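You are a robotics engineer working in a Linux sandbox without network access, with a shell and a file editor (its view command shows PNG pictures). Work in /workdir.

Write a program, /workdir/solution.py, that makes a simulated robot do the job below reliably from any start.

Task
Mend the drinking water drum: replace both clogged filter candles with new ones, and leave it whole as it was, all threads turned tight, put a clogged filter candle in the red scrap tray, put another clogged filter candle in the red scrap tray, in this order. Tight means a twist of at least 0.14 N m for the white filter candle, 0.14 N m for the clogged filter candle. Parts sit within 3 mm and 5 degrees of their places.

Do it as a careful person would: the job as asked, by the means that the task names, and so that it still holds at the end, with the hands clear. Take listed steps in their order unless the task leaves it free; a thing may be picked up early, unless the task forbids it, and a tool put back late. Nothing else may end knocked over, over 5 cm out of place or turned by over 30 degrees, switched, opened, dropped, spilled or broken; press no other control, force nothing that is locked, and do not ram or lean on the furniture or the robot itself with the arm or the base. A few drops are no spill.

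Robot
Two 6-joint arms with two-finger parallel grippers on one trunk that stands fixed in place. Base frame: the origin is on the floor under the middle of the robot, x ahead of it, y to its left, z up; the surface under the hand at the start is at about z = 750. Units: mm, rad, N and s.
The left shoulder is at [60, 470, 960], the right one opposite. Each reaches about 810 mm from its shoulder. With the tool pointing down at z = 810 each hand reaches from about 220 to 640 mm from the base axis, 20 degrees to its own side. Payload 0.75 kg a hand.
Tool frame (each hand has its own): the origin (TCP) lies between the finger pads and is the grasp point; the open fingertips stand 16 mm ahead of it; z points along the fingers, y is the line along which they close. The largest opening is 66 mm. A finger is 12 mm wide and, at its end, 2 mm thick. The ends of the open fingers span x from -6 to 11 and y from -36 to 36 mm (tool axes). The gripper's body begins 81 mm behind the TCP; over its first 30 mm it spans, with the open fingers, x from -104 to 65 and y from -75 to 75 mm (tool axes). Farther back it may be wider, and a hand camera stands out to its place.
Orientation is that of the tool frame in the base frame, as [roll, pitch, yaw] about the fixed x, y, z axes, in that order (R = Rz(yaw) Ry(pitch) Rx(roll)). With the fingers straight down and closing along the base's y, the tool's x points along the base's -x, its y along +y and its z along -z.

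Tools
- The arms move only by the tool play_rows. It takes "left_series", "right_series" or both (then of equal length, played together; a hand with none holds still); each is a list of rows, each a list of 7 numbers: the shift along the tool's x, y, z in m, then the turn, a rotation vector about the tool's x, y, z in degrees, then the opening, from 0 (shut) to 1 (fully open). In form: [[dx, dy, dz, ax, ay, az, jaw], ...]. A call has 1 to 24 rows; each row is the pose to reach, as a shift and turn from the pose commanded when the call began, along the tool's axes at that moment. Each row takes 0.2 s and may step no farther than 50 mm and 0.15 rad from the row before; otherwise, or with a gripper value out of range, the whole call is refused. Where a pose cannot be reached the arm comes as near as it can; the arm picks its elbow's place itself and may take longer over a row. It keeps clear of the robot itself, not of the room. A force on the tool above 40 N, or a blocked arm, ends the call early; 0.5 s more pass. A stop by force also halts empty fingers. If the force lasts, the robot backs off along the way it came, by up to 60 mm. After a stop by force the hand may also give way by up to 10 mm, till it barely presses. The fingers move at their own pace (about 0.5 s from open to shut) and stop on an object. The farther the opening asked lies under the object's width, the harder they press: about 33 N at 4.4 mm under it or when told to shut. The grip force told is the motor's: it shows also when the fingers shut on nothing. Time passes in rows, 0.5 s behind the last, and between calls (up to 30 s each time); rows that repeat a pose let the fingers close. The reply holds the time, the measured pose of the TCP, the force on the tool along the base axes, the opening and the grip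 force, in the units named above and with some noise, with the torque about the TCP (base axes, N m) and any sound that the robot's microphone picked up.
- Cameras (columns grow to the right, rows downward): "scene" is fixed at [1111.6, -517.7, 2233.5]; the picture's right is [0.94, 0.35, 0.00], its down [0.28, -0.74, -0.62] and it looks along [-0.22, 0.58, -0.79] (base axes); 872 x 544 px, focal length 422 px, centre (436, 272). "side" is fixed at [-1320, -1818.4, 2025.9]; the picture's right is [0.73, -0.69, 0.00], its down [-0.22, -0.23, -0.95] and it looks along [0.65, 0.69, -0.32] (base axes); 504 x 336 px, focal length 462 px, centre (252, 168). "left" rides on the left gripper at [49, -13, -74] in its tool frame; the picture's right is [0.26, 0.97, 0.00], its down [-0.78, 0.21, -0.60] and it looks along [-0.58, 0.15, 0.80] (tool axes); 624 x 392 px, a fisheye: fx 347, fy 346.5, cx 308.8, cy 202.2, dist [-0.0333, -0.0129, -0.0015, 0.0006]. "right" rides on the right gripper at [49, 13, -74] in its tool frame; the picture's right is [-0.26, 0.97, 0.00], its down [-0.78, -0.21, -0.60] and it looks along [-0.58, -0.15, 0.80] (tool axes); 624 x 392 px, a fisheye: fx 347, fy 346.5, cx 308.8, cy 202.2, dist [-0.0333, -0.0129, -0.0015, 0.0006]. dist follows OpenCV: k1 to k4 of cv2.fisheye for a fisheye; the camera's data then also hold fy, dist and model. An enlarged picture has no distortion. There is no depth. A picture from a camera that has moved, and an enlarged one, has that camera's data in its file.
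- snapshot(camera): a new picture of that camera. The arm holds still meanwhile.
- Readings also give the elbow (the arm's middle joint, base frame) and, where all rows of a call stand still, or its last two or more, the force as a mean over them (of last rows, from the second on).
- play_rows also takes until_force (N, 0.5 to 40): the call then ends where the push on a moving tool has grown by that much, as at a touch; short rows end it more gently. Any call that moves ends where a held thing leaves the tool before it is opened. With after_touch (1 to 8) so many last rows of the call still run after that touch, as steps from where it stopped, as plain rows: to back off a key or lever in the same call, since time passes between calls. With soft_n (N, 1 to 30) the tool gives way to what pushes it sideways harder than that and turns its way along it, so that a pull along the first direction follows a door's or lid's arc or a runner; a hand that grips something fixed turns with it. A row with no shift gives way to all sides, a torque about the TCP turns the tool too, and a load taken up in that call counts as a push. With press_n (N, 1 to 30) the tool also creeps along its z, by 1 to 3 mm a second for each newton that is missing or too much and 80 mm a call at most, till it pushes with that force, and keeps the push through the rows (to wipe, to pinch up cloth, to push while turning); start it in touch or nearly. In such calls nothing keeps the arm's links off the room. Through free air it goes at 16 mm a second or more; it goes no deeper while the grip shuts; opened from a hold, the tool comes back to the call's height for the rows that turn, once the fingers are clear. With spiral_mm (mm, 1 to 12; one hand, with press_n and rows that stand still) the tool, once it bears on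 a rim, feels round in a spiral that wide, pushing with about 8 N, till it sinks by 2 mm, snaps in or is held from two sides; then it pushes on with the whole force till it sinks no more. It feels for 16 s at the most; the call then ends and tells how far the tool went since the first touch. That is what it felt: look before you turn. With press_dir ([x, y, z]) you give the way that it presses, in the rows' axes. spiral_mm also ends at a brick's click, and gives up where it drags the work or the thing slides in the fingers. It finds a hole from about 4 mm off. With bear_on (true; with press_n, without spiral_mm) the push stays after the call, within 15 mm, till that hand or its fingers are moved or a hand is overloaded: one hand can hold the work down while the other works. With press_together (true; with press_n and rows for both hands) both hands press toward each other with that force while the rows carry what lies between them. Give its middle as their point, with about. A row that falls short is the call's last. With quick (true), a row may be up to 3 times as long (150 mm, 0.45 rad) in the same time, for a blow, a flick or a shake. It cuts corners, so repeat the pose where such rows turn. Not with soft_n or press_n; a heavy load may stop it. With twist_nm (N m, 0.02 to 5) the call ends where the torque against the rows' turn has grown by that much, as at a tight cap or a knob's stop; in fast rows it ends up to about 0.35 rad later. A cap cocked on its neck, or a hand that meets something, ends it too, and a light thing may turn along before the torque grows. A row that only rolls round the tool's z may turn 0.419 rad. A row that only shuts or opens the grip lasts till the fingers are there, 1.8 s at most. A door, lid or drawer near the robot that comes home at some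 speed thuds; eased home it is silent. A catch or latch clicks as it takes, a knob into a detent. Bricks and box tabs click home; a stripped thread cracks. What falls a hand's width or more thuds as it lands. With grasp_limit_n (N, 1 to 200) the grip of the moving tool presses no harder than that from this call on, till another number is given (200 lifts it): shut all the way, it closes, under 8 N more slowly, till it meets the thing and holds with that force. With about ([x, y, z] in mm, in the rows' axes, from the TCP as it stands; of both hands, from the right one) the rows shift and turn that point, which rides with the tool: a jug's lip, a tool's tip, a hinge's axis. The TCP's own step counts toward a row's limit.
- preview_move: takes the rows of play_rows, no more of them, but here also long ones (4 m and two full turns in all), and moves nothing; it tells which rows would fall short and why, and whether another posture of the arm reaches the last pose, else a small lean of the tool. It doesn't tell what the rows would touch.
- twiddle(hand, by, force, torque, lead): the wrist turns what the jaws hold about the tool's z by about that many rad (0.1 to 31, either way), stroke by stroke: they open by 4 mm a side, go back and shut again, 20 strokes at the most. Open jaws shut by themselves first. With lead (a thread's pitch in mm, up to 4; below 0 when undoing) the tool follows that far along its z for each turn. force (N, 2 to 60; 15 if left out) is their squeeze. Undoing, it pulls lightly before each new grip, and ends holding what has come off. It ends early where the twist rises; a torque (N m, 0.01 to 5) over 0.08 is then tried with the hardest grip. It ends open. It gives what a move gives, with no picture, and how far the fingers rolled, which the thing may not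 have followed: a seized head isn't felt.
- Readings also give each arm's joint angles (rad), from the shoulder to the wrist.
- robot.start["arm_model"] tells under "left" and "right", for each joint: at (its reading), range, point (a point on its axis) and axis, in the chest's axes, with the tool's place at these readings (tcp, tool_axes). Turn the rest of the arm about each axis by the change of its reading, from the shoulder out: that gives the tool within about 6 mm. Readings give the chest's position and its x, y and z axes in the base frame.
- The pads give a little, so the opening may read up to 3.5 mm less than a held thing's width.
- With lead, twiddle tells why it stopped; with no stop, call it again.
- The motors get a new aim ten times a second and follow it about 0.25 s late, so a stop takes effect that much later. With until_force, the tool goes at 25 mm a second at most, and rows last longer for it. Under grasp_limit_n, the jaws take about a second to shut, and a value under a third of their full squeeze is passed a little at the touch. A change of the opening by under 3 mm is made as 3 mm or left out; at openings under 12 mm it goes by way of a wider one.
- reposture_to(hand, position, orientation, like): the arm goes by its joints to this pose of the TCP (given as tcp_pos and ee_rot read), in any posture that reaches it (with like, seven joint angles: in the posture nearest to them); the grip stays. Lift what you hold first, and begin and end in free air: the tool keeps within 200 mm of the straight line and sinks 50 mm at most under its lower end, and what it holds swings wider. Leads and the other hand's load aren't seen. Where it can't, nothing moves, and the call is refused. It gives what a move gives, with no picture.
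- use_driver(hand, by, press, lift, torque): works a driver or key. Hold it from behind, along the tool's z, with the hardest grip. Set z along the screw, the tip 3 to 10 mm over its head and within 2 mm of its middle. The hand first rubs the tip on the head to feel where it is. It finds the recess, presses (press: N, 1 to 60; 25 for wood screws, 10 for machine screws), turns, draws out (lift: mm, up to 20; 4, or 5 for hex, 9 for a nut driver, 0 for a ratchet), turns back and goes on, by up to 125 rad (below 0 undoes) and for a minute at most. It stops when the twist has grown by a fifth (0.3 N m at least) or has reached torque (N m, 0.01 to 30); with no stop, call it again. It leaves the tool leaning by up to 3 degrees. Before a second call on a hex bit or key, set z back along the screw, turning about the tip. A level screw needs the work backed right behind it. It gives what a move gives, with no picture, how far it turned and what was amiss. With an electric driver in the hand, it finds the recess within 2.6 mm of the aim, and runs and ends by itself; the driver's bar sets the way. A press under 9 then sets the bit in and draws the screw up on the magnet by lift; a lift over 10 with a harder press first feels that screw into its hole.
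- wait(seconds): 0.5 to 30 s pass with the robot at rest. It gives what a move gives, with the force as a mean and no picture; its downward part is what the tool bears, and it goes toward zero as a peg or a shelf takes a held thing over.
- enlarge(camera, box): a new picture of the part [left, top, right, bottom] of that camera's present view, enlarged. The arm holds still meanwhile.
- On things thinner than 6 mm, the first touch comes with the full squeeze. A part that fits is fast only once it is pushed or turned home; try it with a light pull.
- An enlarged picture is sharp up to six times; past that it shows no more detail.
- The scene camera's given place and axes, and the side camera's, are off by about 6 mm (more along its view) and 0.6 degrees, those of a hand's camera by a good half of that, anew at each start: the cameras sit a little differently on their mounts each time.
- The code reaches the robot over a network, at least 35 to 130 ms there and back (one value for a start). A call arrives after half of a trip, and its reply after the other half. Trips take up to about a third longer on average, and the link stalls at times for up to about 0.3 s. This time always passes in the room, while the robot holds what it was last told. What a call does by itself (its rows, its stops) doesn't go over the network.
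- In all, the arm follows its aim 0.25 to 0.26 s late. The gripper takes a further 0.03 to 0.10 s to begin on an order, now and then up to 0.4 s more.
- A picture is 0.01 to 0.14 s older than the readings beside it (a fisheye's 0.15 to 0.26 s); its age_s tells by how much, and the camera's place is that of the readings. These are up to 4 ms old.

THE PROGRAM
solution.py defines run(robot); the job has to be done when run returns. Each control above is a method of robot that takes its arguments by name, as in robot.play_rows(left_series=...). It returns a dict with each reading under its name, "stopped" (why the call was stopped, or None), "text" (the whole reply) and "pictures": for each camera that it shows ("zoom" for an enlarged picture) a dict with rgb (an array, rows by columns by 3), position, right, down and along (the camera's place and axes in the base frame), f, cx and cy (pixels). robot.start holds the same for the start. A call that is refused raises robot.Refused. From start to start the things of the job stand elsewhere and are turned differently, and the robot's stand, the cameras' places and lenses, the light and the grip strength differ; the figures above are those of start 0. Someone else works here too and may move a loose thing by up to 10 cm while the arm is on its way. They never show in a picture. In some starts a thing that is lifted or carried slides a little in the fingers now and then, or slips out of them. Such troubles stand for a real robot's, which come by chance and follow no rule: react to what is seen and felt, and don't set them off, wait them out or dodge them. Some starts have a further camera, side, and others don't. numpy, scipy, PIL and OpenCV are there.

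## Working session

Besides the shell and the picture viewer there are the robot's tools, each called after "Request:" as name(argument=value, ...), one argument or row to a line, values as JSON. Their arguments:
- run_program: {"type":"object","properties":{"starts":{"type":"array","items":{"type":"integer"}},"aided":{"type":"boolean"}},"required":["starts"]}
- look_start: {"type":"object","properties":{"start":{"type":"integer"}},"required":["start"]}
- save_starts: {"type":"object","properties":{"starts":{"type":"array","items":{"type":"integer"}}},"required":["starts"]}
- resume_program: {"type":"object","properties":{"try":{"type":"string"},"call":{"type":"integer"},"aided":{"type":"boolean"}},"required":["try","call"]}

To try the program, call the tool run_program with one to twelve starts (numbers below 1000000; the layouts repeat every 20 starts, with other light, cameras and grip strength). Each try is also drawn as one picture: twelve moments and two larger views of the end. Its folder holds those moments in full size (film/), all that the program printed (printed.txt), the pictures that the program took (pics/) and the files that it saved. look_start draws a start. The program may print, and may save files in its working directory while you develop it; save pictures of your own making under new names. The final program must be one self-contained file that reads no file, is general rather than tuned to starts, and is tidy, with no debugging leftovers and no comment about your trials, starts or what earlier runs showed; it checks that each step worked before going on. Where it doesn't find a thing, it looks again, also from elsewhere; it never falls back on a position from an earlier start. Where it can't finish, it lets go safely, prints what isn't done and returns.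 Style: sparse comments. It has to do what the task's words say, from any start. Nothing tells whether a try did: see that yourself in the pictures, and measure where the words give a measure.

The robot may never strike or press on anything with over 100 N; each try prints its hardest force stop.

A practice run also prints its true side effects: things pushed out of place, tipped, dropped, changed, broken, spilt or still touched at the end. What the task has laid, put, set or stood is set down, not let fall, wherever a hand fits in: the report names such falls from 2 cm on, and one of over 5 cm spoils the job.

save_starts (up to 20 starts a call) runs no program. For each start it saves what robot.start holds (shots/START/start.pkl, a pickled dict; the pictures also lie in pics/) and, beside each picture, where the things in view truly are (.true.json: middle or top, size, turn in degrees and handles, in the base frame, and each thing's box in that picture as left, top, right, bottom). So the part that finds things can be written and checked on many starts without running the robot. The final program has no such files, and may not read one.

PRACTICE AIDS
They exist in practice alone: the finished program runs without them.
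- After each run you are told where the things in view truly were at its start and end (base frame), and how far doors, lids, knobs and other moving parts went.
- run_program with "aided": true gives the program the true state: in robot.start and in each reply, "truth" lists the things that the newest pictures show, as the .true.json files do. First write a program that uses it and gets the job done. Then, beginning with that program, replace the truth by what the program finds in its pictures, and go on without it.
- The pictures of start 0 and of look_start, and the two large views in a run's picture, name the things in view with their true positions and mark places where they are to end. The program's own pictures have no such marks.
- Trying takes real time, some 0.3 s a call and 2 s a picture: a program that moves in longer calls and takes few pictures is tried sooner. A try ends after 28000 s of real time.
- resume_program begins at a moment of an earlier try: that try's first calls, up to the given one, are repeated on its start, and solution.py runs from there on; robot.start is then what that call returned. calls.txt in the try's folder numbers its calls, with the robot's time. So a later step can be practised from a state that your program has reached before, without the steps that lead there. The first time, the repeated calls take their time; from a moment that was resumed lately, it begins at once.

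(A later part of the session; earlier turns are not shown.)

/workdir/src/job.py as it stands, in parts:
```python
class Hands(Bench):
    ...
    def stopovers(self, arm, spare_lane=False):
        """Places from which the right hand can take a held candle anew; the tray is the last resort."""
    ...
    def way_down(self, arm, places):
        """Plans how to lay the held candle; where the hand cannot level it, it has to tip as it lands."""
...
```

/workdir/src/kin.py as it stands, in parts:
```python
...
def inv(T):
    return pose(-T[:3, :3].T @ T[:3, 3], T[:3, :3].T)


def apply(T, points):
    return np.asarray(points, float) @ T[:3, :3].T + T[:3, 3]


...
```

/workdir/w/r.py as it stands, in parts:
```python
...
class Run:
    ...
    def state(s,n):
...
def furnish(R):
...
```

```bash
cd /workdir && cat src/survey.py src/things.py
```

```text
def calibrate(arms, fits):
    """Finds the arms' errors and the places of standing things that agree best with the pictures.

    Returns how badly each fit agrees with them.
    """
    things = list(dict.fromkeys(fit.thing for fit in fits))
    views = list(dict.fromkeys(fit.view for fit in fits))
    standing, weights = loose(100, 0.1, 0.7, 20), []
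    for fit in fits:
        lever = np.eye(6)
        lever[:3, 3:] = np.cross(np.eye(3), apply(fit.T, fit.thing.MIDDLE) - fit.view.eye).T
        noise = lever @ loose(1.2, 0.2)
        values, vectors = np.linalg.eigh(fit.information @ np.linalg.inv(np.eye(6) + noise @ noise.T @ fit.information))
        weights.append(np.sqrt(np.maximum(values, 0))[:, None] * vectors.T)
    seen = [inv(fit.view.T) @ fit.T @ pose(fit.thing.MIDDLE) for fit in fits]

    def unpack(x):
        places = {t: nudged(t.resting(), standing @ d) for t, d in zip(things, x[30:].reshape(-1, 6))}
        return dict(zip(arms, x[:30].reshape(2, 15) * Arm.ERROR)), places

    def misfits(x):
        errors, places = unpack(x)
        back = {view: view.T @ inv(view.arm.camera(view.joints, errors[view.arm])) for view in views}
        return np.array([w @ gap(f.view.T @ T, back[f.view] @ places[f.thing] @ pose(f.thing.MIDDLE))
                         for f, T, w in zip(fits, seen, weights)])

    x = np.r_[np.ravel([arm.error / Arm.ERROR for arm in arms]), np.zeros(6 * len(things))]
    for tolerance in (1e4, 300, 100, 30, 15):
        r = misfits(x)
        J = np.array([(misfits(x + 1e-3 * e) - r).ravel() * 1e3 for e in np.eye(len(x))])
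        trust = np.repeat(1 / (1 + np.sum(r ** 2, axis=1) / tolerance), 6)
        x = x - np.linalg.solve(J * trust @ J.T + np.eye(len(x)), J * trust @ r.ravel() + x)
    r = np.sum(misfits(x) ** 2, axis=1)
    errors, places = unpack(x)
    for arm in arms:
        arm.correct(errors[arm])
    for thing in things:
        thing.T = places[thing]
    return r


class Bench(Room):
    """The things of the job, and the ways to find them and keep them in sight."""

    HELD = loose(3, 2.5)

    def __init__(self, robot):
        super().__init__(robot)
        self.new, self.clogged = ([Candle(new), Candle(new)] for new in (True, False))
        self.lid = Lid(pose((self.left.chain.shoulder[0] + 400, 250, BOARD + 150)))
        self.tray = Tray(pose((self.right.chain.shoulder[0] + 400, -250, BOARD)))
        self.drum = Drum(np.eye(4), self.clogged)
        self.things = [self.lid, self.tray, self.drum, *self.new]
        self.board, self.calibrated = np.eye(4), False

    def track(self, view, thing, spread=None):
        """Brings a thing's pose up to date with a view; tells whether it was seen."""
        arm = self.holder(thing)
        if spread is None:
            spread = self.HELD if arm else thing.SPREAD
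        fit = view.track(thing, thing.T if arm else thing.resting(), spread)
        # A fit that only bears out the known place needs less support.
        support, shift = (0.32, 2) if arm else (0.37, 6)
        fit.sure |= fit.support > support + 0.03 * max(norm(apply(fit.T, thing.MIDDLE) - thing.middle) - shift, 0)
        if arm and not fit.sure:
            axis = arm.hold[:3, 2]
            slides = itertools.product(range(-40, 65, 8), range(-24, 25, 8), rad(range(-48, 49, 8)))
            holds = [pose(R=rot(swing * Y)) @ shifted(arm.hold, along * axis + across * np.cross(Y, axis))
                     for along, across, swing in slides]
            fit = view.find(thing, [arm.T @ hold for hold in holds], 0) or fit
        if fit.sure:
            thing.T = fit.T
            if arm:
                arm.hold = inv(arm.T) @ fit.T
        return fit.sure

    def see(self, arm, *things, spread=None):
        view = arm.look()
        for thing in things:
            if not self.track(view, thing, spread):
                thing.lost = not self.holder(thing)
                raise Trouble(f'the {thing.name} was not seen at its place')

    def look_at(self, arm, thing, distance, aside=(0, 0, 0), swing=0.0):
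        point, options = thing.middle + aside, []
        for lean, turn, roll in itertools.product((0.15, 0.4, 0.65, 0.9), (0, -0.5, 0.5), (0, -1, 1)):
            T = arm.aim(point, distance, downward(arm.azimuth(point) + swing + turn, lean, roll))
            if arm.solve(T) is not None:
                options.append((lean + 0.3 * abs(turn) + 0.2 * abs(roll) + 4 * arm.hidden(thing, T), [T]))
        self.go(arm, self.choose(arm, options, least=30)[0])
        return arm.look()

    def seek(self, thing, view=None, distance=330):
        """Searches a view for a thing, then looks for it from more and more places, with either empty hand."""
        spots = [((0, 0, 0), 0), ((0, 0, 0), 0.9)] + [(200 * heading(a), 0) for a in rad([90, -90, 0, 180])]
        arms = sorted((arm for arm in self.arms if not arm.held), key=lambda arm: norm(thing.p - arm.chain.shoulder))
        fit = view and view.find(thing, thing.guesses(view))
        for arm, (aside, swing) in itertools.product(arms, spots):
            if fit:
                break
            with contextlib.suppress(OutOfReach):
                view = self.look_at(arm, thing, distance + 70 * any(aside), aside, swing)
                fit = view.find(thing, thing.guesses(view))
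        if not fit:
            raise Trouble(f'the {thing.name} cannot be found')
        thing.T, thing.lost = fit.T, False
        if self.calibrated:
            self.track(fit.view, thing)
        return fit

    def viewpoints(self, arm, point, count=6):
        """Postures that look at a point and differ as much as they can."""
        postures = []
        for _ in range(4000):
            distance, lean, azimuth, roll = self.dice.uniform((230, 0, -np.pi, -np.pi), (330, 0.8, np.pi, np.pi))
            T = arm.aim(point, distance, downward(azimuth, lean, roll))
            q = arm.solve(T, 0.15)
            if q is not None and q[4] > 0.4 and abs(q[3]) < 1.6 and arm.chain.stretch(T) > 15:
                postures += [q] * int(self.gaps(arm, [q]).min() > 60)
            if len(postures) >= 80:
                break
        chosen = postures[:1]
        while len(chosen) < min(count, len(postures)):
            chosen.append(max(postures, key=lambda q: min(norm((q - c) * [2, 2, 2, 1, 1.5, 0.6]) for c in chosen)))
        return sorted(chosen, key=lambda q: q[5])

    def lay_out(self):
        """Places the board by its candle holder, with the leaflet that stands on it."""
        self.new.sort(key=lambda candle: candle.p[1])
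        a, b = (candle.middle for candle in self.new)
        self.board = pose((*(a + b)[:2] / 2, BOARD), rot((bearing(b - a) - np.pi / 2) * Z))
        self.furniture = [Block(self.board, (-35, -80, 0), (35, 80, 16)),
                          Block(self.board @ pose((314, 0, 0), rot(rad(30) * Y)), (0, 74, -200), (200, 494, 305))]
        self.drum.T = pose((*self.lid.p[:2], BOARD), self.board[:3, :3] @ rot(np.pi / 2 * Z))

    def survey(self):
        """Finds the things, and learns the arms' errors from views of them."""
        for thing in self.things:
            thing.lost = True
        fits = [self.seek(self.lid, distance=400), self.seek(self.tray, distance=400)]
        for candle in self.new:
            candle.T = Candle.at(self.tray.middle - 100 * X, 0, 0)
            fits.append(self.seek(candle, fits[-1].view, 400))
        for candle in self.new:
            candle.T = Candle.at((*candle.middle[:2], BOARD + 71), 0, 0)
        self.lay_out()
        views = list(dict.fromkeys(fit.view for fit in fits))
        for arm, near, far, point in ((self.right, self.tray, self.lid, self.tray.middle - 40 * X),
                                      (self.left, self.lid, self.tray, self.lid.middle)):
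            self.park(self.other(arm))
            shots = []
            for q in self.viewpoints(arm, point):
                self.go(arm, q)
                shots.append((arm.look(), near))
            with contextlib.suppress(OutOfReach):
                shots.append((self.look_at(arm, far, 400), far))
            views += [view for view, _ in shots]
            for view, thing in shots:
                fit = view.find(thing, [shifted(thing.resting(), h * Z) for h in (-15, 0, 15)], 80)
                fits += [fit] if fit else []
        for _ in range(2):
            calibrate(self.arms, fits)
            for view in views:
                view.T = view.arm.camera(view.joints, view.arm.error)
            fits = [view.match(t, t.T, loose(3, 0.7)) for view in views for t in (self.lid, self.tray, *self.new)]
            fits = [fit for fit in fits if fit.sure]
        agreeing = [fit for fit, misfit in zip(fits, calibrate(self.arms, fits)) if misfit < 30]
        for arm in self.arms:
            if len({fit.view for fit in agreeing if fit.view.arm is arm}) < 6:
                raise Trouble(f'the views of the {arm.side} hand do not agree')
        self.lay_out()
        self.calibrated = True


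BOARD = 759.0
PLAIN, BLUE, RED, KNOB, RIM = range(5)


def box_distance(points, low, high):
    d = np.maximum(low - points, points - high)
    return norm(np.maximum(d, 0), axis=1) + np.minimum(d.max(1), 0)


def tube_distance(points, inner, outer, height):
    return box_distance(np.c_[norm(points[:, :2], axis=1), points[:, 2]], (inner or -outer, 0), (outer, height))


def wedge(front, back, layers=2):
    """Layers of points between two rectangles, each given as x from, x to, y from, y to, and z."""
    def span(a, b):
        return np.linspace(a, b, int((b - a) / 8) + 2)

    return np.array([(x, y, z) for *sides, z in np.linspace(front, back, layers)
                     for x in span(*sides[:2]) for y in span(*sides[2:])])


def stroke(points, along, outward, tint):
    """Rows of an outline: a point, the step to the next one, the way outward and the tint inside."""
    return np.c_[points, np.broadcast_to(along, points.shape), np.broadcast_to(outward, points.shape),
                 np.full(len(points), tint)]


def moved(T, outline):
    R = T[:3, :3].T
    return np.c_[apply(T, outline[:, :3]), outline[:, 3:6] @ R, outline[:, 6:9] @ R, outline[:, 9]]


def ring(z, r, tint=PLAIN, slope=(0, 1)):
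    angles = np.linspace(0, 2 * np.pi, 240, endpoint=False)
    out = np.c_[np.cos(angles), np.sin(angles), 0 * angles]
    return stroke(r * out + z * Z, np.cross(Z, out) * r * angles[1], slope[0] * Z + slope[1] * out, tint)


def turned(profile, eye, tint=PLAIN):
    """The outline of a convex turned body with these corners (z, radius), as seen from the eye."""
    corners = np.array([(profile[0][0], 0), *profile, (profile[-1][0], 0)], float)
    normals = unit(np.diff(corners, axis=0)[:, ::-1] * (-1, 1))
    parts = []
    for k, ((z, r), end) in enumerate(zip(corners[1:-1], corners[2:])):
        rim = ring(z, r, tint, normals[k] + normals[k + 1])
        facing = [np.sum(ring(z, r, tint, n)[:, 6:9] * (eye - rim[:, :3]), axis=1) > 0 for n in normals[k:k + 2]]
        parts.append(rim[facing[0] != facing[1]])
        nz, nr = normals[k + 1]
        cosine = (r * nr - nz * (eye[2] - z)) / (nr * norm(eye[:2]) + 1e-9)
        for sign in (1, -1) if abs(cosine) < 1 else ():
            out = heading(bearing(eye) + sign * np.arccos(cosine))
            line = np.linspace(r * out + z * Z, end[1] * out + end[0] * Z, int(norm(end - (z, r))) + 2)
            parts.append(stroke(line[1:], line[1] - line[0], nr * out + nz * Z, tint))
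    return np.vstack(parts)


def behind(points, eye, low, high, radius):
    """Which points an upright cylinder hides."""
    d = eye - points
    a, b = np.sort(np.clip((np.array([[low], [high]]) - points[:, 2]) / (d[:, 2] + 1e-9), 0, 1), axis=0)
    t = np.clip(-np.sum(points[:, :2] * d[:, :2], axis=1) / (np.sum(d[:, :2] ** 2, axis=1) + 1e-9), a, b)
    return (b > a) & (norm(points[:, :2] + t[:, None] * d[:, :2], axis=1) < radius)


def loose(shift, turn, lift=None, spin=None):
    """A spread of so many mm and degrees; along and about the upright they may differ."""
    return np.diag([shift, shift, shift if lift is None else lift, *rad([turn, turn, turn if spin is None else spin])])


class Thing:
    """Its distance, hides and outline work in its own frame T."""

    LEVELS, SPREAD = [BOARD], loose(4, 0.5, 1.5, 2)

    def __init__(self, T):
        self.T, self.lost, self.fallen = T, True, False

    @property
    def p(self):
        return self.T[:3, 3]

    @property
    def middle(self):
        return apply(self.T, self.MIDDLE)

    def hides(self, points, eye):
        return np.zeros(len(points), bool)

    def resting(self):
        """The nearest pose in which it stands level."""
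        height = min(self.LEVELS, key=lambda z: abs(z - self.p[2]))
        return pose((*self.middle[:2], height), rot(bearing(self.T[:3, 0]) * Z))

    def guesses(self, view):
        steps = range(-210, 211, 70)
        return [pose((self.p[0] + x, self.p[1] + y, z), self.resting()[:3, :3])
                for x, y, z in itertools.product(steps, steps, self.LEVELS)]

    def admits(self, fit):
        return True


class Block(Thing):
    def __init__(self, T, low, high):
        self.T, self.lost, self.low, self.high = T, False, low, high

    def distance(self, points):
        return box_distance(points, self.low, self.high)


class Candle(Thing):
    """Its frame lies on its top, with z toward the stem."""

    LENGTH, GRIP, MIDDLE, SPREAD = 127.0, 45.0, 60.0 * Z, loose(3, 2)
    THREAD, PITCH = 8 * np.pi, 1.75
    BODY = [(0.5, 5.0), (2.5, 14.2), (8.4, 20.9), (17.4, 23.5), (101.5, 23.5)]
    COLLAR = [(101.5, 25.9), (114.5, 25.9)]
    CORES = [(2.7, 9, 14.0), (8.6, 18, 20.7), (17.4, 101.5, 23.3), (102, 114, 25.4)]
    BALLS = np.array([(0, 0, 22, 24), (0, 0, 48, 24), (0, 0, 74, 24), (0, 0, 100, 25), (0, 0, 119, 8)])

    def __init__(self, new):
        super().__init__(np.eye(4))
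        self.new, self.name = new, 'new candle' if new else 'clogged candle'
        self.undone = 0.0

    @staticmethod
    def at(middle, azimuth, lean):
        return backed(pose(middle, downward(azimuth, lean)), Candle.MIDDLE[2])

    def distance(self, points):
        return tube_distance(points - 15 * Z, 0, 9.5, self.LENGTH - 30) - 15

    def hides(self, points, eye):
        return np.any([behind(points, eye, *core) for core in self.CORES], axis=0)

    def outline(self, eye):
        body, foot = turned(self.BODY, eye), ring(*self.BODY[-1], BLUE, (-1, -0.01))
        return np.vstack([body[body[:, 2] < 100.5], foot, turned(self.COLLAR, eye, BLUE)])

    def resting(self):
        return self.T

    def guesses(self, view):
        """Poses with the collar at a blue patch: standing or lying, and after a fall also propped up or in the drum."""
        ways = [(24, 0), (24, 90)]
        if self.fallen:
            ways += [(28, 65), (70, 115), (52, 0), (52, 20), (52, 40), (52, 65), (50, 90)]
        drums = [t for t in view.others if isinstance(t, Drum) and not t.lost]
        spots = [(p, lean) for height, lean in ways for p in view.blobs(BLUE, BOARD + height)
                 if all(drum.distance(apply(inv(drum.T), [p]))[0] > 8 for drum in drums)]
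        return [self.T] * self.fallen + [backed(pose(p, downward(a, rad(lean))), 108) for p, lean in spots
                                         for a in rad(range(0, 360, 15) if lean else [0])]

    def has_colour(self, view, T):
        colours = view.sample(apply(T, np.outer(range(15, 80, 4), Z))[None])[0][0]
        red, _, blue = colours[np.argsort(-colours.sum(1))[:6]].mean(0) + 5
        return (np.log(red / blue) < 0.45) == self.new

    def admits(self, fit):
        rivals = [t.T for t in fit.view.others if isinstance(t, Candle) and t is not self and not t.lost]
        rivals += [t.T @ T for t in fit.view.others if isinstance(t, Drum) and not t.lost for _, T in t.parts()]
        collar = apply(fit.T, 108 * Z)
        for T in rivals:
            apart = apply(T, 108 * Z) - collar
            in_line = norm(apart) < 110 and norm(np.cross(apart, unit(collar - fit.view.eye))) < 22
            if in_line or norm(apply(T, self.MIDDLE) - apply(fit.T, self.MIDDLE)) < 35:
                return False
        return self.has_colour(fit.view, fit.T) and fit.share(BLUE) > 0.3


class Lid(Thing):
    name = 'lid'
    RADIUS, EDGE, GRIP, MIDDLE, LEVELS = 114.0, 11.2, 31.0, 10.0 * Z, [BOARD, BOARD + 150]
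    SPREAD = loose(4, 1.5, 2, 2)
    HANDLE = [(31.9, 15.6), (42.4, 15.6), (43.9, 14.0)]
    BALLS = np.c_[ring(8, RADIUS - 8)[::10, :3], np.full(24, 8)]

    def distance(self, points):
        return np.minimum(tube_distance(points, 0, self.RADIUS, 22), tube_distance(points, 0, 16, 44))

    def hides(self, points, eye):
        return behind(points, eye, 0, self.EDGE - 1, self.RADIUS - 2) | behind(points, eye, 9, 20, 60)

    def outline(self, eye):
        return np.vstack([ring(self.EDGE, self.RADIUS), turned(self.HANDLE, eye, KNOB)])

    def admits(self, fit):
        return fit.share(KNOB) > 0.4


class Drum(Thing):
    name = 'drum'
    RADIUS, BORE, HEIGHT, FLOOR, GRIP, MIDDLE = 113.3, 108.5, 158.0, 26.0, Candle.GRIP, 158.0 * Z

    def __init__(self, T, candles):
        super().__init__(T)
        self.candles = list(candles)

    def seat(self, k):
        """The pose of the candle in a socket; for an empty one, of a candle that is screwed home."""
        candle = self.candles[k]
        rise = np.clip(candle.undone, 0, candle.THREAD) / (2 * np.pi) * candle.PITCH if candle else 0
        return pose((100 * k - 50, 0, 153.5 + rise), downward(0))

    def parts(self):
        return [(candle, self.seat(k)) for k, candle in enumerate(self.candles) if candle]

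    def contains(self, point):
        return norm((point - self.p)[:2]) < self.BORE

    def distance(self, points, wall=RADIUS):
        return np.min([tube_distance(points, self.BORE, wall, self.HEIGHT),
                       tube_distance(points, 0, self.RADIUS, self.FLOOR),
                       *(candle.distance(apply(inv(T), points)) for candle, T in self.parts())], axis=0)

    def hides(self, points, eye):
        d = eye - points
        mouth = points + d * ((self.HEIGHT - points[:, 2]) / d[:, 2])[:, None]
        inside = norm(points[:, :2], axis=1) < self.BORE - 1
        hidden = np.where(inside, (points[:, 2] < self.HEIGHT) & (norm(mouth[:, :2], axis=1) > self.BORE - 1),
                          behind(points, eye, 0, self.HEIGHT - 0.5, self.RADIUS))
        for candle, T in self.parts():
            hidden |= candle.hides(apply(inv(T), points), apply(inv(T), eye))
        return hidden

    def outline(self, eye):
        candles = [moved(T, candle.outline(apply(inv(T), eye))) for candle, T in self.parts()]
        sockets = [moved(pose(x * X), ring(37, r)) for x in (-50, 50) for r in (6.3, 16)]
        return np.vstack([ring(self.HEIGHT, r, RIM) for r in (self.RADIUS, self.BORE)] + (candles or sockets))

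    def guesses(self, view):
        places = view.scan(self, super().guesses(view))[:2]
        alike = len({candle and candle.new for candle in self.candles}) == 1
        return [T @ pose(R=rot(a * Z)) for T in places for a in rad(np.arange(-84, 90 if alike else 276, 6))]

    def admits(self, fit):
        return all(fit.share(PLAIN) > 0.38 and candle.has_colour(fit.view, fit.T @ T) for candle, T in self.parts())


class Tray(Thing):
    name = 'red scrap tray'
    HALF, HEIGHT, FLOOR, MIDDLE = np.array([84.4, 108.3]), 55.0, 4.0, 55.0 * Z

    def distance(self, points):
        wall = abs(box_distance(points[:, :2], 2 - self.HALF, self.HALF - 2)) - 2
        return box_distance(np.c_[wall, points[:, 2]], (-200, -200), (0, self.HEIGHT))

    def contains(self, point):
        return (abs(apply(inv(self.resting()), point)) < [*(self.HALF - 15), 48]).all()

    def outline(self, eye):
        parts = []
        for out in (X, Y, -X, -Y):
            along, side = np.cross(Z, out), out * np.r_[self.HALF, 0]
            half = abs(along[:2]) @ self.HALF - 22
            height, outward = (3, out - Z) if (eye - side) @ out > 0 else (self.HEIGHT, out + Z)
            parts.append(stroke(side + height * Z + np.outer(np.arange(-half, half), along), along, outward, RED))
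        return np.vstack(parts)

    def guesses(self, view):
        spots = view.blobs(RED, BOARD + 30)[:3]
        return super().guesses(view) + [pose(p - 30 * Z, rot(a * Z)) for p in spots for a in rad(range(-90, 90, 10))]
```

```bash
cd /workdir/w && cat t.sh l.sh; ./t.sh 029_start19 | cut -c1-220; echo; ./t.sh 029_start1 | cut -c1-220
```

```text
#!/bin/bash
# t.sh RUN before : context of troubles
grep -v "SNAP" ../runs/$1/log.txt | sed 's/stops so far: [0-9]*, the hardest at [0-9]* N//' | cut -c1-${3:-200} | grep -B${2:-6} "TROUBLE"
#!/bin/bash
# l.sh RUN from to : log between calls
awk -v a=$2 -v b=$3 '/^#/{n=substr($1,2)+0} n>=a && n<=b' ../runs/$1/log.txt | sed 's/stops so far: [0-9]*, the hardest at [0-9]* N//' | cut -c1-${4:-220}
     plan [0.35 0.43 1.03 0.   1.58 1.77] [536. 294. 888.] [-0.  0. -1.]
#148 t336.1 go.go l 8 [519.1, 303.5, 1044.7] q [0.32 0.42 1.03 0.06 1.62 1.81] F [-2.4, 1.8, -10.6] tw 0.02 w 45.9
#149 t337.5 lay_aside.move l 4 [510.1, 335.2, 1018.2] q [0.2  0.18 1.52 0.23 1.14 1.62] F [18.0, -4.9, 1.7] tw 0.03 w 45.9
#150 t338.5 lay_aside.move l 2 [509.9, 336.3, 1011.7] q [0.2  0.18 1.54 0.23 1.13 1.65] F [2.8, -0.6, 4.7] tw 0.07 w 45.9
   DROP 0
#151 t339.7 lay_aside.grip l 2 [509.8, 336.3, 1011.3] q [0.2  0.19 1.54 0.23 1.13 1.66] F [-5.7, 1.2, -0.1] tw 0.08 w 57.7 heard: thud
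!! TROUBLE the clogged candle slipped out of the left hand ['lay_aside', 'check_loads']
--
#285 t599.2 fish_out.move l 5 [569.2, 375.9, 810.9] q [ 0.25  0.67  1.44 -0.22  0.91  1.04] F [-15.9, 3.3, 3.3] tw -0.09 w 57.1
#286 t600.2 fish_out.move l 2 [572.8, 375.6, 811.3] q [ 0.25  0.67  1.44 -0.23  0.89  1.05] F [0.5, -0.1, -1.7] tw -0.1 w 57.1
#287 t601.4 fish_out.grip l 2 [573.5, 374.4, 811.6] q [ 0.25  0.67  1.44 -0.23  0.89  1.06] F [3.1, -0.1, -0.6] tw -0.01 w 45.9
#288 t606.1 fish_out.move l 20 [568.5, 368.1, 947.1] q [ 0.26  0.51  1.23 -0.16  1.28  0.91] F [-0.8, 0.6, -10.6] tw 0.0 w 45.9
     track clogged0 0.78/158 [577.5 360.6 942.6] tilt 87.6 err [10.5 -1.4  0.6] moved [-0.5 -0.6 -0. ] 
     track clogged0 0.78/158 [578.4 359.8 945.8] tilt 87.8 err [10.4 -2.2  0.8] moved [ 0. -0. -0.] 
!! TROUBLE the left hand has no place for the clogged candle ['lay_aside', 'lay_aside', 'fetch', 'fetch', 'pass_to', 'lay', 'way_down']
#291 t613.7 recover.move l 3 [569.0, 365.3, 961.8] q [ 0.26  0.5   1.19 -0.16  1.33  0.9 ] F [-7.5, 2.4, -9.5] tw -0.02 w 45.9
== lay_aside ['clogged0'] try 2 t613.7
     track clogged0 0.77/158 [577.7 357.7 957.4] tilt 87.4 err [ 9.7 -2.3  0.4] moved [-0. -0.  0.] 
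     track clogged0 0.76/158 [578.7 357.4 960. ] tilt 87.6 err [ 9.7 -1.6  1. ] moved [ 0. -0.  0.] 
!! TROUBLE the left hand has no place for the clogged candle ['lay_aside', 'lay_aside', 'fetch', 'pass_to', 'lay', 'way_down']
#294 t621.9 recover.move l 3 [570.4, 365.4, 977.3] q [ 0.26  0.5   1.14 -0.16  1.38  0.88] F [-8.6, 2.5, -9.5] tw 0.01 w 45.9
== lay_aside ['clogged0'] try 3 t621.9
     track clogged0 0.75/159 [578.8 357.9 972.6] tilt 87.5 err [ 9.8 -2.1  0.6] moved [-0. -0.  0.] 
     track clogged0 0.75/159 [579.5 357.5 974.6] tilt 87.6 err [ 9.5 -1.5  0.6] moved [ 0. -0.  0.] 
!! TROUBLE the left hand has no place for the clogged candle ['lay_aside', 'lay_aside', 'fetch', 'pass_to', 'lay', 'way_down']
#297 t628.9 recover.move l 3 [571.3, 364.8, 993.3] q [ 0.26  0.5   1.09 -0.16  1.43  0.87] F [-9.3, 2.5, -9.3] tw -0.02 w 45.9
== lay_aside ['clogged0'] try 4 t628.9
     track clogged0 0.75/159 [579.6 357.9 989. ] tilt 87.6 err [ 9.6 -2.1  1. ] moved [-0. -0.  0.] 
     track clogged0 0.75/159 [580.2 357.7 990.6] tilt 87.7 err [10.2 -1.3  0.6] moved [ 0.  0. -0.] 
!! TROUBLE the left hand has no place for the clogged candle ['lay_aside', 'lay_aside', 'fetch', 'pass_to', 'lay', 'way_down']
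#300 t635.8 recover.move l 3 [572.6, 363.9, 1006.8] q [ 0.26  0.51  1.02 -0.15  1.49  0.85] F [-22.6, 7.5, -10.9] tw -0.03 w 45.9
== lay_aside ['clogged0'] try 5 t635.8
     track clogged0 0.75/159 [ 580.8  356.9 1002.4] tilt 87.3 err [ 9.8 -2.1  1.4] moved [0. 0. 0.] 
     track clogged0 0.75/159 [ 581.4  356.4 1002.9] tilt 87.3 err [10.4 -1.6  0.9] moved [-0. -0. -0.] 
!! TROUBLE the left hand has no place for the clogged candle ['lay_aside', 'lay_aside', 'fetch', 'pass_to', 'lay', 'way_down']
#303 t642.8 recover.move l 3 [573.5, 363.5, 1017.8] q [ 0.26  0.53  0.96 -0.15  1.54  0.84] F [-22.4, 6.1, -10.6] tw -0.05 w 45.9
== lay_aside ['clogged0'] try 6 t642.8
     track clogged0 0.75/158 [ 581.6  356.5 1013. ] tilt 86.9 err [10.6 -2.5  1. ] moved [ 0.   0.1 -0. ] 
     track clogged0 0.75/159 [ 582.1  356.4 1013.5] tilt 87.0 err [10.1 -1.6  1.5] moved [ 0.  0. -0.] 
!! TROUBLE the left hand has no place for the clogged candle ['lay_aside', 'lay_aside', 'fetch', 'pass_to', 'lay', 'way_down']
#306 t649.0 recover.move l 3 [574.7, 362.8, 1029.7] q [ 0.26  0.55  0.89 -0.15  1.61  0.82] F [-24.7, 6.1, -11.1] tw -0.04 w 45.9
== lay_aside ['clogged0'] try 7 t649.0
     track clogged0 0.73/158 [ 582.6  356.3 1025.1] tilt 86.6 err [10.6 -1.7  1.1] moved [-0.  0.  0.] 
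     track clogged0 0.73/158 [ 583.   356.2 1025.5] tilt 86.7 err [10.  -1.8  1.5] moved [ 0. -0. -0.] 
!! TROUBLE the left hand has no place for the clogged candle ['lay_aside', 'lay_aside', 'fetch', 'pass_to', 'lay', 'way_down']
#309 t656.9 recover.move l 3 [576.2, 362.7, 1041.6] q [ 0.26  0.58  0.8  -0.15  1.67  0.8 ] F [-26.0, 7.4, -13.5] tw -0.05 w 45.9
== lay_aside ['clogged0'] try 8 t656.9
     track clogged0 0.72/158 [ 583.8  355.9 1036.5] tilt 86.2 err [ 9.8 -2.1  1.5] moved [-0.  0.  0.] 
     track clogged0 0.73/158 [ 584.3  355.7 1036.9] tilt 86.3 err [10.3 -2.3  0.9] moved [ 0. -0.  0.] 
!! TROUBLE the left hand has no place for the clogged candle ['lay_aside', 'lay_aside', 'fetch', 'pass_to', 'lay', 'way_down']
#312 t665.0 recover.move l 3 [577.6, 362.7, 1054.4] q [ 0.26  0.61  0.7  -0.16  1.74  0.78] F [-28.0, 6.8, -16.0] tw 0.03 w 45.9
== lay_aside ['clogged0'] try 9 t665.0
     track clogged0 0.73/159 [ 584.7  355.3 1049.1] tilt 85.9 err [ 9.7 -2.7  1.1] moved [ 0. -0. -0.] 
     track clogged0 0.73/160 [ 585.4  355.1 1049.4] tilt 86.0 err [ 9.4 -3.9  1.4] moved [ 0.  0. -0.] 
!! TROUBLE the left hand has no place for the clogged candle ['lay_aside', 'lay_aside', 'fetch', 'pass_to', 'lay', 'way_down']
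#315 t673.1 recover.move l 3 [578.9, 363.0, 1066.4] q [ 0.26  0.65  0.58 -0.16  1.82  0.75] F [-28.8, 7.8, -15.3] tw 0.01 w 45.9
== lay_aside ['clogged0'] try 0 t673.1
     track clogged0 0.75/159 [ 585.1  354.5 1060.8] tilt 85.5 err [10.1 -4.5  0.8] moved [-0.  0.  0.] 
     track clogged0 0.76/159 [ 585.5  354.3 1061.2] tilt 85.5 err [ 9.5 -4.7  1.2] moved [-0. -0.  0.] 
!! TROUBLE the left hand has no place for the clogged candle ['lay_aside', 'lay_aside', 'fetch', 'pass_to', 'lay', 'way_down']
#318 t680.3 recover.move l 3 [582.5, 361.8, 1069.1] q [ 0.26  0.79  0.3  -0.17  1.99  0.72] F [9.9, -2.6, 2.6] tw -0.01 w 45.9
== lay_aside ['clogged0'] try 1 t680.3
     track clogged0 0.76/160 [ 587.   352.9 1063.1] tilt 83.9 err [  4.   -3.1 -17.9] moved [ 0.  0. -0.] 
     track clogged0 0.74/159 [ 586.9  352.9 1063.1] tilt 83.9 err [ 9.9 -5.1  4.1] moved [-0.1  0.   0.1] 
!! TROUBLE the left hand has no place for the clogged candle ['lay_aside', 'lay_aside', 'fetch', 'pass_to', 'lay', 'way_down']
== lay_aside ['clogged0'] try 2 t680.3
     track clogged0 0.74/159 [ 586.9  352.9 1063.1] tilt 83.9 err [ 9.9 -5.1  4.1] moved [ 0. -0.  0.] 
     track clogged0 0.76/159 [ 588.8  352.8 1061.1] tilt 84.0 err [11.8 -5.2  2.1] moved [ 0. -0. -0.] 
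!! TROUBLE the left hand has no place for the clogged candle ['lay_aside', 'lay_aside', 'fetch', 'pass_to', 'lay', 'way_down']
== lay_aside ['clogged0'] try 3 t680.3
     track clogged0 0.75/159 [ 588.8  352.8 1061.1] tilt 84.0 err [11.8 -5.2  2.1] moved [ 0.  0. -0.] 
     track clogged0 0.75/159 [ 588.6  353.  1061.6] tilt 84.1 err [11.6 -6.   2.6] moved [ 0.  0. -0.] 
!! TROUBLE the left hand has no place for the clogged candle ['lay_aside', 'lay_aside', 'fetch', 'pass_to', 'lay', 'way_down']
== lay_aside ['clogged0'] try 4 t680.3
     track clogged0 0.76/159 [ 588.6  353.  1061.7] tilt 84.1 err [11.6 -6.   2.7] moved [-0. -0.  0.] 
     track clogged0 0.75/159 [ 588.3  353.  1062.6] tilt 84.1 err [11.3 -6.   2.6] moved [-0.  0. -0.] 
!! TROUBLE the left hand has no place for the clogged candle ['lay_aside', 'lay_aside', 'fetch', 'pass_to', 'lay', 'way_down']

     plan [ 0.79  0.48  0.94 -0.    1.62  1.02] [425. 100. 889.] [-0.    0.01 -1.  ]
#151 t330.6 go.go l 6 [416.2, 112.1, 1045.4] q [0.78 0.49 0.92 0.02 1.65 1.  ] F [19.9, -18.6, 6.9] tw -0.02 w 45.6
#152 t332.2 lay_aside.move l 5 [449.5, 145.2, 1013.5] q [0.53 0.64 0.83 0.44 1.78 0.8 ] F [-23.9, 13.3, -12.3] tw -0.06 w 45.6
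#153 t333.2 lay_aside.move l 2 [448.0, 144.4, 1019.3] q [0.53 0.64 0.83 0.46 1.8  0.83] F [5.5, -4.8, -6.5] tw -0.01 w 45.6
   DROP 0
#154 t334.4 lay_aside.grip l 2 [447.6, 144.5, 1022.7] q [0.53 0.63 0.82 0.46 1.8  0.83] F [4.3, -3.4, -6.5] tw -0.02 w 57.6 heard: thud
!! TROUBLE the clogged candle slipped out of the left hand ['lay_aside', 'check_loads']
--
     gauge [ 0.2 21.4]
#475 t889.5 put_in.move l 6 [445.5, 82.7, 903.4] q [0.76 0.76 0.93 0.06 1.46 1.84] F [10.8, -11.0, 16.8] tw -0.05 w 45.6
     track drum 0.78/97 [443.7 132.7 840.4] tilt 0.2 yaw 91.7 err [-0.3  0.7  2.4] moved [1.1 1.3 2.4] 
     track new0 0.67/120 [446.3  80.7 863.5] tilt 0.2 err [0.3 0.7 3.5] moved [ 0.   0.1 -0. ] 
     gauge [ 2.3 12.1]
#477 t893.0 put_in.move l 12 [417.1, 109.7, 1045.6] q [0.78 0.49 0.92 0.03 1.65 1.79] F [2.3, -1.5, -8.2] tw -0.02 w 45.6
!! TROUBLE the new candle does not find its socket ['fit', 'put_in']
--
     gauge [ 2.3 22.5]
#537 t950.3 put_in.move l 6 [445.5, 78.9, 902.7] q [0.72 0.66 1.12 0.2  1.25 2.09] F [9.8, -7.0, 15.6] tw -0.05 w 45.6
     track drum 0.77/135 [443.7 132.4 840.1] tilt 0.1 yaw 91.4 err [-0.3  0.4  2.1] moved [0.8 1.7 2.1] 
     track new0 0.75/105 [446.1  77.2 862.9] tilt 2.5 err [0.1 0.2 1.9] moved [0.2 1.7 0.1] 
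     gauge [ 3.2 11.8]
#539 t953.6 put_in.move l 12 [430.0, 100.4, 1042.0] q [0.77 0.44 1.03 0.05 1.45 2.2 ] F [2.5, -0.9, -9.3] tw 0.02 w 45.6
!! TROUBLE the new candle does not find its socket ['fit', 'put_in']
--
#604 t1034.5 close_on.move l 2 [444.3, 88.0, 896.1] q [0.77 0.76 0.95 0.03 1.45 2.97] F [1.7, -1.8, 3.1] tw -0.02 w 66.0
#605 t1035.5 close_on.move l 2 [447.4, 87.4, 899.5] q [0.77 0.76 0.94 0.02 1.46 3.  ] F [-16.7, 16.9, -2.9] tw -0.0 w 66.0
#606 t1036.5 close_on.move l 2 [447.6, 88.5, 895.4] q [0.77 0.76 0.96 0.02 1.44 3.  ] F [21.6, -21.6, 0.3] tw 0.01 w 66.0
#607 t1037.5 close_on.move l 2 [445.6, 90.1, 897.2] q [0.77 0.75 0.96 0.01 1.45 2.98] F [1.7, -0.4, -7.3] tw -0.02 w 66.0
#608 t1038.5 close_on.move l 2 [446.0, 90.0, 897.5] q [0.77 0.75 0.95 0.02 1.45 2.97] F [-7.8, 7.8, 1.2] tw -0.03 w 66.0
#609 t1039.9 close_on.grip l 2 [446.7, 89.3, 897.5] q [0.77 0.75 0.95 0.02 1.45 2.97] F [-7.4, 7.4, 0.6] tw 0.0 w 0.0
!! TROUBLE the left hand has no proper grip ['fit', 'wrapped', 'turn', 'grip_socket', 'close_on']
--
     track drum 0.51/337 [444.7 134.8 840.3] tilt 0.3 yaw 77.7 err [-1.3 -1.2  2.3] moved [-1.8 -1.4  2.3] 
#620 t1055.7 close_on.move l 2 [430.8, 87.5, 944.4] q [0.79 0.69 0.92 0.04 1.55 2.73] F [21.2, -21.6, 3.7] tw -0.02 w 66.0
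     track drum 0.52/315 [446.4 137.1 840.3] tilt 0.3 yaw 71.3 err [0.4 1.1 2.3] moved [1.3 1.9 2.3] 
#622 t1058.1 close_on.move l 6 [431.6, 91.8, 904.2] q [0.79 0.68 1.06 0.02 1.41 2.63] F [16.3, -16.2, 1.2] tw -0.04 w 66.0
#623 t1059.1 close_on.move l 2 [429.0, 91.0, 899.5] q [0.79 0.69 1.06 0.03 1.4  2.62] F [1.1, -1.0, 4.3] tw -0.01 w 66.0
#624 t1060.5 close_on.grip l 2 [427.8, 91.5, 896.3] q [0.79 0.69 1.07 0.03 1.4  2.62] F [5.6, -5.3, 5.3] tw -0.04 w 0.0
!! TROUBLE the left hand has no proper grip ['fit', 'wrapped', 'turn', 'grip_socket', 'close_on']
--
#635 t1080.7 close_on.move l 6 [430.9, 93.2, 900.8] q [ 0.79  0.69  1.06  0.01  1.41 -0.05] F [3.7, -2.6, 5.2] tw -0.06 w 66.0
#636 t1081.7 close_on.move l 2 [427.6, 91.3, 898.2] q [ 0.79  0.69  1.06  0.02  1.41 -0.05] F [3.0, -3.3, 4.5] tw 0.03 w 66.0
#637 t1082.7 close_on.move l 2 [425.9, 91.6, 897.0] q [ 0.79  0.69  1.06  0.03  1.41 -0.02] F [-12.5, 13.5, -1.4] tw 0.04 w 66.0
#638 t1083.7 close_on.move l 2 [428.9, 92.1, 899.0] q [ 0.79  0.69  1.06  0.02  1.41 -0.05] F [-4.1, 5.1, -6.2] tw -0.02 w 66.0
#639 t1084.7 close_on.move l 2 [429.8, 91.5, 899.4] q [ 0.79  0.69  1.06  0.01  1.41 -0.05] F [11.1, -10.7, -1.5] tw -0.05 w 66.0
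#640 t1086.1 close_on.grip l 2 [430.0, 91.2, 898.9] q [ 0.79  0.69  1.06  0.02  1.41 -0.05] F [16.1, -15.6, 0.3] tw 0.03 w 0.0
!! TROUBLE the left hand has no proper grip ['fit', 'wrapped', 'turn', 'grip_socket', 'bring_near', 'slide', 'close_on']
--
     track drum 0.55/276 [447.1 137.4 839.7] tilt 0.5 yaw 67.7 err [1.1 1.4 1.7] moved [-0.5 -0.6  1.7] 
#649 t1098.7 close_on.move l 6 [429.8, 92.9, 897.3] q [ 0.79  0.69  1.06  0.01  1.41 -0.03] F [1.2, 0.8, 4.5] tw 0.02 w 65.5
#650 t1099.7 close_on.move l 2 [426.2, 93.6, 896.6] q [ 0.79  0.69  1.07  0.02  1.41 -0.02] F [19.4, -18.1, -0.4] tw 0.02 w 65.5
#651 t1100.7 close_on.move l 2 [428.6, 90.6, 900.4] q [ 0.79  0.69  1.07  0.02  1.4  -0.05] F [-0.8, 1.1, -6.3] tw -0.05 w 65.5
#652 t1101.7 close_on.move l 2 [426.8, 90.9, 898.8] q [ 0.79  0.69  1.07  0.02  1.4  -0.02] F [4.0, -2.4, 3.6] tw 0.01 w 65.5
#653 t1103.1 close_on.grip l 2 [426.6, 92.1, 898.5] q [ 0.79  0.69  1.07  0.02  1.41 -0.02] F [1.1, -0.4, 3.4] tw 0.04 w 0.0
!! TROUBLE the left hand has no proper grip ['fit', 'wrapped', 'turn', 'grip_socket', 'bring_near', 'slide', 'close_on']
--
     track drum 0.63/328 [447.3 137.2 840.4] tilt 0.4 yaw 65.7 err [1.3 1.2 2.4] moved [0.6 0.3 2.4] 
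#660 t1112.9 close_on.move l 3 [424.7, 92.9, 941.4] q [ 0.79  0.66  0.98  0.04  1.53 -0.07] F [20.3, -19.7, 3.1] tw -0.04 w 66.0
#661 t1113.9 close_on.move l 2 [427.0, 92.8, 946.0] q [ 0.79  0.65  0.97  0.02  1.54 -0.03] F [-0.7, 0.1, -8.0] tw 0.03 w 66.0
     track drum 0.51/279 [446.7 135.4 839.5] tilt 0.4 yaw 66.2 err [ 0.7 -0.6  1.5] moved [-0.7 -2.1  1.5] 
#663 t1116.2 close_on.move l 6 [426.7, 91.6, 898.7] q [ 0.79  0.69  1.07  0.02  1.41 -0.03] F [-0.2, 1.2, 4.6] tw 0.03 w 66.0
#664 t1117.6 close_on.grip l 2 [426.9, 91.2, 897.4] q [ 0.79  0.69  1.07  0.02  1.4  -0.03] F [3.2, -2.8, 4.5] tw 0.03 w 0.0
!! TROUBLE the left hand has no proper grip ['fit', 'wrapped', 'turn', 'grip_socket', 'bring_near', 'slide', 'close_on']
--
     track drum 0.58/301 [447.7 137.5 839.5] tilt 0.6 yaw 69.3 err [1.7 1.5 1.5] moved [1.  1.8 1.5] 
#671 t1128.5 close_on.move l 3 [423.1, 98.6, 941.0] q [ 0.8   0.47  1.3  -0.    1.19  0.06] F [-12.0, 12.8, -0.8] tw 0.02 w 66.0
     track drum 0.52/291 [446.5 135.2 838.8] tilt 0.5 yaw 70.5 err [ 0.5 -0.8  0.8] moved [-0.9 -2.1  0.8] 
#673 t1131.0 close_on.move l 6 [428.8, 87.6, 897.4] q [0.8  0.56 1.32 0.01 1.08 0.09] F [0.9, -0.2, 5.6] tw 0.05 w 66.0
#674 t1132.0 close_on.move l 2 [430.9, 90.2, 896.1] q [0.79 0.56 1.32 0.01 1.08 0.09] F [3.3, -3.3, 4.7] tw 0.07 w 66.0
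#675 t1133.4 close_on.grip l 2 [430.5, 90.8, 894.8] q [0.79 0.56 1.33 0.01 1.08 0.1 ] F [1.4, -1.9, 4.2] tw 0.01 w 0.0
!! TROUBLE the left hand has no proper grip ['fit', 'wrapped', 'turn', 'grip_socket', 'bring_near', 'slide', 'close_on']
--
#682 t1143.7 close_on.move l 3 [424.4, 98.9, 940.2] q [0.79 0.48 1.3  0.01 1.18 0.03] F [3.7, -1.2, 5.7] tw -0.02 w 66.0
     track drum 0.53/289 [445.9 135.7 839.2] tilt 0.4 yaw 71.6 err [-0.1 -0.3  1.2] moved [-0.1 -1.7  1.2] 
#684 t1146.0 close_on.move l 6 [429.6, 89.0, 896.4] q [0.79 0.56 1.32 0.02 1.08 0.  ] F [0.0, 1.2, 4.7] tw -0.01 w 66.0
#685 t1147.0 close_on.move l 2 [431.3, 89.9, 895.4] q [ 0.79  0.56  1.33  0.03  1.07 -0.01] F [13.3, -14.2, -1.3] tw -0.01 w 66.0
#686 t1148.0 close_on.move l 2 [433.8, 92.0, 899.1] q [0.79 0.55 1.32 0.01 1.08 0.03] F [-0.7, 0.6, -8.5] tw -0.04 w 66.0
#687 t1149.4 close_on.grip l 2 [434.4, 91.5, 900.7] q [0.79 0.55 1.32 0.01 1.08 0.03] F [5.3, -5.9, -5.3] tw 0.0 w 0.0
!! TROUBLE the left hand has no proper grip ['fit', 'wrapped', 'turn', 'grip_socket', 'bring_near', 'slide', 'close_on']
--
     track drum 0.55/274 [448.8 137.2 841. ] tilt 0.6 yaw 67.6 err [2.8 1.2 3. ] moved [2.2 1.8 3. ] 
#701 t1167.4 close_on.move l 6 [428.1, 90.8, 901.0] q [ 0.79  0.69  1.06  0.02  1.42 -0.09] F [3.8, -3.3, 7.0] tw -0.04 w 66.0
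#702 t1168.4 close_on.move l 2 [431.4, 96.1, 895.2] q [ 0.79  0.69  1.07  0.01  1.4  -0.06] F [-2.6, 1.7, 2.2] tw 0.02 w 66.0
#703 t1169.4 close_on.move l 2 [427.6, 93.0, 898.0] q [ 0.79  0.69  1.06  0.02  1.41 -0.08] F [-11.6, 12.3, -1.1] tw -0.03 w 66.0
#704 t1170.4 close_on.move l 2 [427.5, 92.2, 899.0] q [ 0.79  0.69  1.06  0.02  1.41 -0.08] F [-15.5, 16.1, -2.2] tw -0.02 w 66.0
#705 t1171.8 close_on.grip l 2 [427.4, 90.8, 899.9] q [ 0.79  0.69  1.06  0.03  1.41 -0.09] F [-17.4, 16.5, -2.6] tw -0.01 w 0.0
!! TROUBLE the left hand has no proper grip ['fit', 'wrapped', 'turn', 'grip_socket', 'bring_near', 'slide', 'close_on']
```

```bash
cd /workdir/w && cat r.py; cat t97.py; cat t50.py; cat g.py
```

```text
# helpers for full runs (3-tuple logs)
import pickle,sys,os,glob,json,time
os.environ['DEVLOG']='/dev/null'
from lib import grid
src=''.join(open(f'/workdir/src/{f}.py').read() for f in 'kin things vision arm room survey job'.split()); exec(src)
np.set_printoptions(precision=2,suppress=True,linewidth=200)
class Run:
    def __init__(s,name):
        s.name=name; s.start,s.LOG,s.EV=pickle.load(open(f'/workdir/runs/{name}/log.pkl','rb'))
        class Rb: start=s.start
        s.Rb=Rb; s.job=j=Job(Rb)
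        s.T=dict(lid=j.lid,tray=j.tray,drum=j.drum,**{f'new{k}':j.new[k] for k in (0,1)},**{f'clogged{k}':j.clogged[k] for k in (0,1)})
    def state(s,n):
        "job as it was when call n was made"
        e=s.LOG[n-1]; j=s.job
        j.things=[s.T[k] for k in e['things']]
        for k,(T,lost) in e['things'].items(): s.T[k].T,s.T[k].lost=T.copy(),lost
        j.drum.candles=[c and s.T[c[0]] for c in e['sockets']]
        for c in e['sockets']:
            if c: s.T[c[0]].undone=c[1]
        for a in j.arms:
            st=e['arms'][a.side]; a.raw,a.slack,a.width,a.command,a.hold,a.jaw=st['raw'],st['slack'],st['width'],st['command'],st['hold'],st['jaw']; a.correct(st['error']); a.held=st['held'] and s.T[st['held']]
        return e
    def view(s,n):
        e=s.state(n); a=s.job.arms[e['kw']['camera']=='right']; s.Rb.snapshot=lambda camera:e['r']
        v=a.look(); v.n=n; v.truth=e['r'].get('truth',[]); return v
def show(v,fits,sc=1,txt=''):
    im=v.lens['rgb'].copy(); im[v.open==0]=(im[v.open==0]*0.7+[0,0,50]).astype(np.uint8)
    im=cv2.resize(im,None,fx=sc,fy=sc,interpolation=cv2.INTER_CUBIC if sc>1 else cv2.INTER_AREA)
    for f in fits:
        P,S,t=v.outline(f.thing,f.T)
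        if not len(P): continue
        cl,pl=v.edges(P,S,t,6); H=(cl*np.exp(-pl**2/2)).max(1)
        for u,h in zip(v.pixels(P),H): cv2.circle(im,tuple(np.rint(((u+.5)*sc-.5)*16).astype(int)),int(16*max(1.2,sc*.9)),(0,255,0) if h>.4 else (255,0,255),-1,cv2.LINE_AA,4)
    cv2.putText(im,f"{getattr(v,'n','')} "+' '.join(f'{f.support:.2f}' for f in fits)+txt,(5,18),0,0.55,(255,255,0),2); return im

def furnish(R):
    J=R.job
    for e in R.LOG:
        if 'carry_lid' in e['who']: break
    a,b=(apply(e['things'][f'new{k}'][0],60*Z) for k in (0,1))
    J.board=pose((*(a+b)[:2]/2,BOARD),rot((bearing(b-a)-np.pi/2)*Z))
    J.furniture=[Block(J.board,(-35,-80,0),(35,80,16)),Block(J.board@pose((314,0,0),rot(rad(30)*Y)),(0,74,-200),(200,494,305))]
    return J
# case 2: clogged0 in the lane, new0 and clogged1 have to be laid too; then the pick-ups
from r import *
def planned(J,c):
    J.close_on=lambda *a:1/0
    try: J.pick_up(J.right,c)
    except ZeroDivisionError: return 'ok'
    except OutOfReach: return 'NO'
for name in sys.argv[1:]:
    R=Run(name); J=furnish(R); J.park=lambda arm:None
    n=[e['n'] for e in R.LOG if 'lay' in e['who'] and e['arms']['right']['held']=='clogged0'][0]; hold=R.LOG[n]['arms']['right']['hold']
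    n=[e['n'] for e in R.LOG if 'take_out' in e['who'] and e['sockets'][0] and e['sockets'][0][0]=='new0'][0]
    R.state(n); arm=J.right; out=[]; J.left.raw=J.PARKED; J.left.held=None
    def lay(c,places):
        arm.held,arm.hold,arm.width=c,hold,43.5
        try:
            q,place,pivot=J.way_down(arm,places()); c.T=place; c.lost=False
            out.append(f'{apply(inv(J.board)@place,60*Z)[:2].round()} piv{rotvec(pivot)[1]:+.2f}')
        except OutOfReach: out.append('XX')
        arm.held=None
    J.detach(0); J.detach(1); J.clogged[1].T=Candle.at(J.drum.p+47*Z,0,np.pi/2)
    lay(J.new[0],lambda:J.stopovers(arm,True)); lay(J.clogged[1],J.lane)
    print(name,J.drum.p[:2].round(),apply(inv(J.board),J.clogged[0].middle)[:2].round(),out,[planned(J,c) for c in (J.new[1],J.new[0],J.clogged[1])],flush=True)
from r import *
name=sys.argv[1]; R=Run(name); T=[]
for n in map(int,sys.argv[2:]):
    v=R.view(n); fits=[]
    for e in R.EV:
        if e['n']==n and e['T'] is not None:
            f=Fit(v,R.T[e['tag']],e['T']); f.support=e['support']; fits.append(f)
    T.append(show(v,fits))
grid(T,3,'o.png')
import sys
from lib import *
d='../runs/'+sys.argv[1]
s,LOG=pickle.load(open(d+"/log.pkl","rb"))[:2]
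sc=float(sys.argv[3]); want=[int(a) for a in sys.argv[4:]]
T=[]
for e in LOG:
    if e['r'].get('pictures') and (not want or e['n'] in want):
        for c,p in e['r']['pictures'].items():
            im=p['rgb']; k=sc*624/im.shape[1]
            im=cv2.resize(im,None,fx=k,fy=k,interpolation=cv2.INTER_AREA if k<1 else cv2.INTER_CUBIC); cv2.putText(im,f"{e['n']}{c[0]}",(5,18),0,0.6,(0,255,0),2); T.append(im)
grid(T,int(sys.argv[2]),'o.png')
```

```bash
cd /workdir/w && cat > t98.py <<'E'
# where can the left hand lay a side-held candle, with the other clogged candle gone?
from r import *
for name,n in (('029_start19',290),('029_start39',276)):
    R=Run(name); J=furnish(R); J.park=lambda arm:None
    R.state(n); arm=J.left; J.right.raw=J.PARKED
    print(name,'hold',inv(arm.hold)[2].round(2),'neighbour',apply(inv(J.board),J.clogged[1].middle).round(),'drum',apply(inv(J.board),J.drum.p).round(), 'lid',apply(inv(J.board),J.lid.p).round(),'board',J.board[:3,3].round())
    J.things.remove(J.clogged[1])
    st=J.stopovers(arm)
    print(' right-reachable',sorted({tuple(apply(inv(J.board)@p,60*Z)[:2].round().astype(int)) for c,p in st}).__len__())
    pts=sorted({tuple(int(v) for v in apply(inv(J.board)@p,60*Z)[:2].round()) for c,p in st})
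    ok=set()
    for c,p in st:
        key=tuple(int(v) for v in apply(inv(J.board)@p,60*Z)[:2].round())
        if key in ok or key[1]<100: continue
        try: J.way_down(arm,[(c,p)]); ok.add(key)
        except OutOfReach: pass
    for y in range(350,-100,-15):
        print(f'{y:4d}',''.join('L' if (x,y) in ok else 'r' if (x,y) in pts else '.' for x in range(-10,351,15)))
E
timeout 500 python3 t98.py
```

```text
029_start19 hold [ 0.95  0.03 -0.31 62.95] neighbour [ 11. 197.  26.] drum [100. 488.  -2.] lid [270. 671.  -2.] board [ 440. -144.  759.]
 right-reachable 45
 350 .........................
 335 .........................
 320 .........................
 305 .........................
 290 .........................
 275 .........................
 260 .........................
 245 .........................
 230 .........................
 215 LL.......................
 200 LLL......................
 185 LLLL.....................
 170 LLLLL....................
 155 LLLLL....................
 140 .........................
 125 .........................
 110 .........................
  95 .........................
  80 .........................
  65 .........................
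  50 .........rr..............
  35 ........rrrr.............
  20 ........rrrr.............
   5 ........rrrr.............
 -10 ........rrrrr............
 -25 ........rrrrr............
 -40 .........rr..............
 -55 .........................
 -70 .........................
 -85 .........................
029_start39 hold [-1.    0.    0.08 71.72] neighbour [ 11. 195.  26.] drum [ 98. 495.   1.] lid [272. 669.  -1.] board [ 438. -143.  759.]
 right-reachable 45
 350 .........................
 335 .........................
 320 .........................
 305 .........................
 290 .........................
 275 .........................
 260 .........................
 245 .........................
 230 .........................
 215 LL.......................
 200 LLL......................
 185 LLLL.....................
 170 LLLLL....................
 155 LLLLL....................
 140 .........................
 125 .........................
 110 .........................
  95 .........................
  80 .........................
  65 .........................
  50 .........rr..............
  35 ........rrrr.............
  20 ........rrrr.............
   5 ........rrrr.............
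 -10 ........rrrrr............
 -25 ........rrrrr............
 -40 .........rr..............
 -55 .........................
 -70 .........................
 -85 .........................
```

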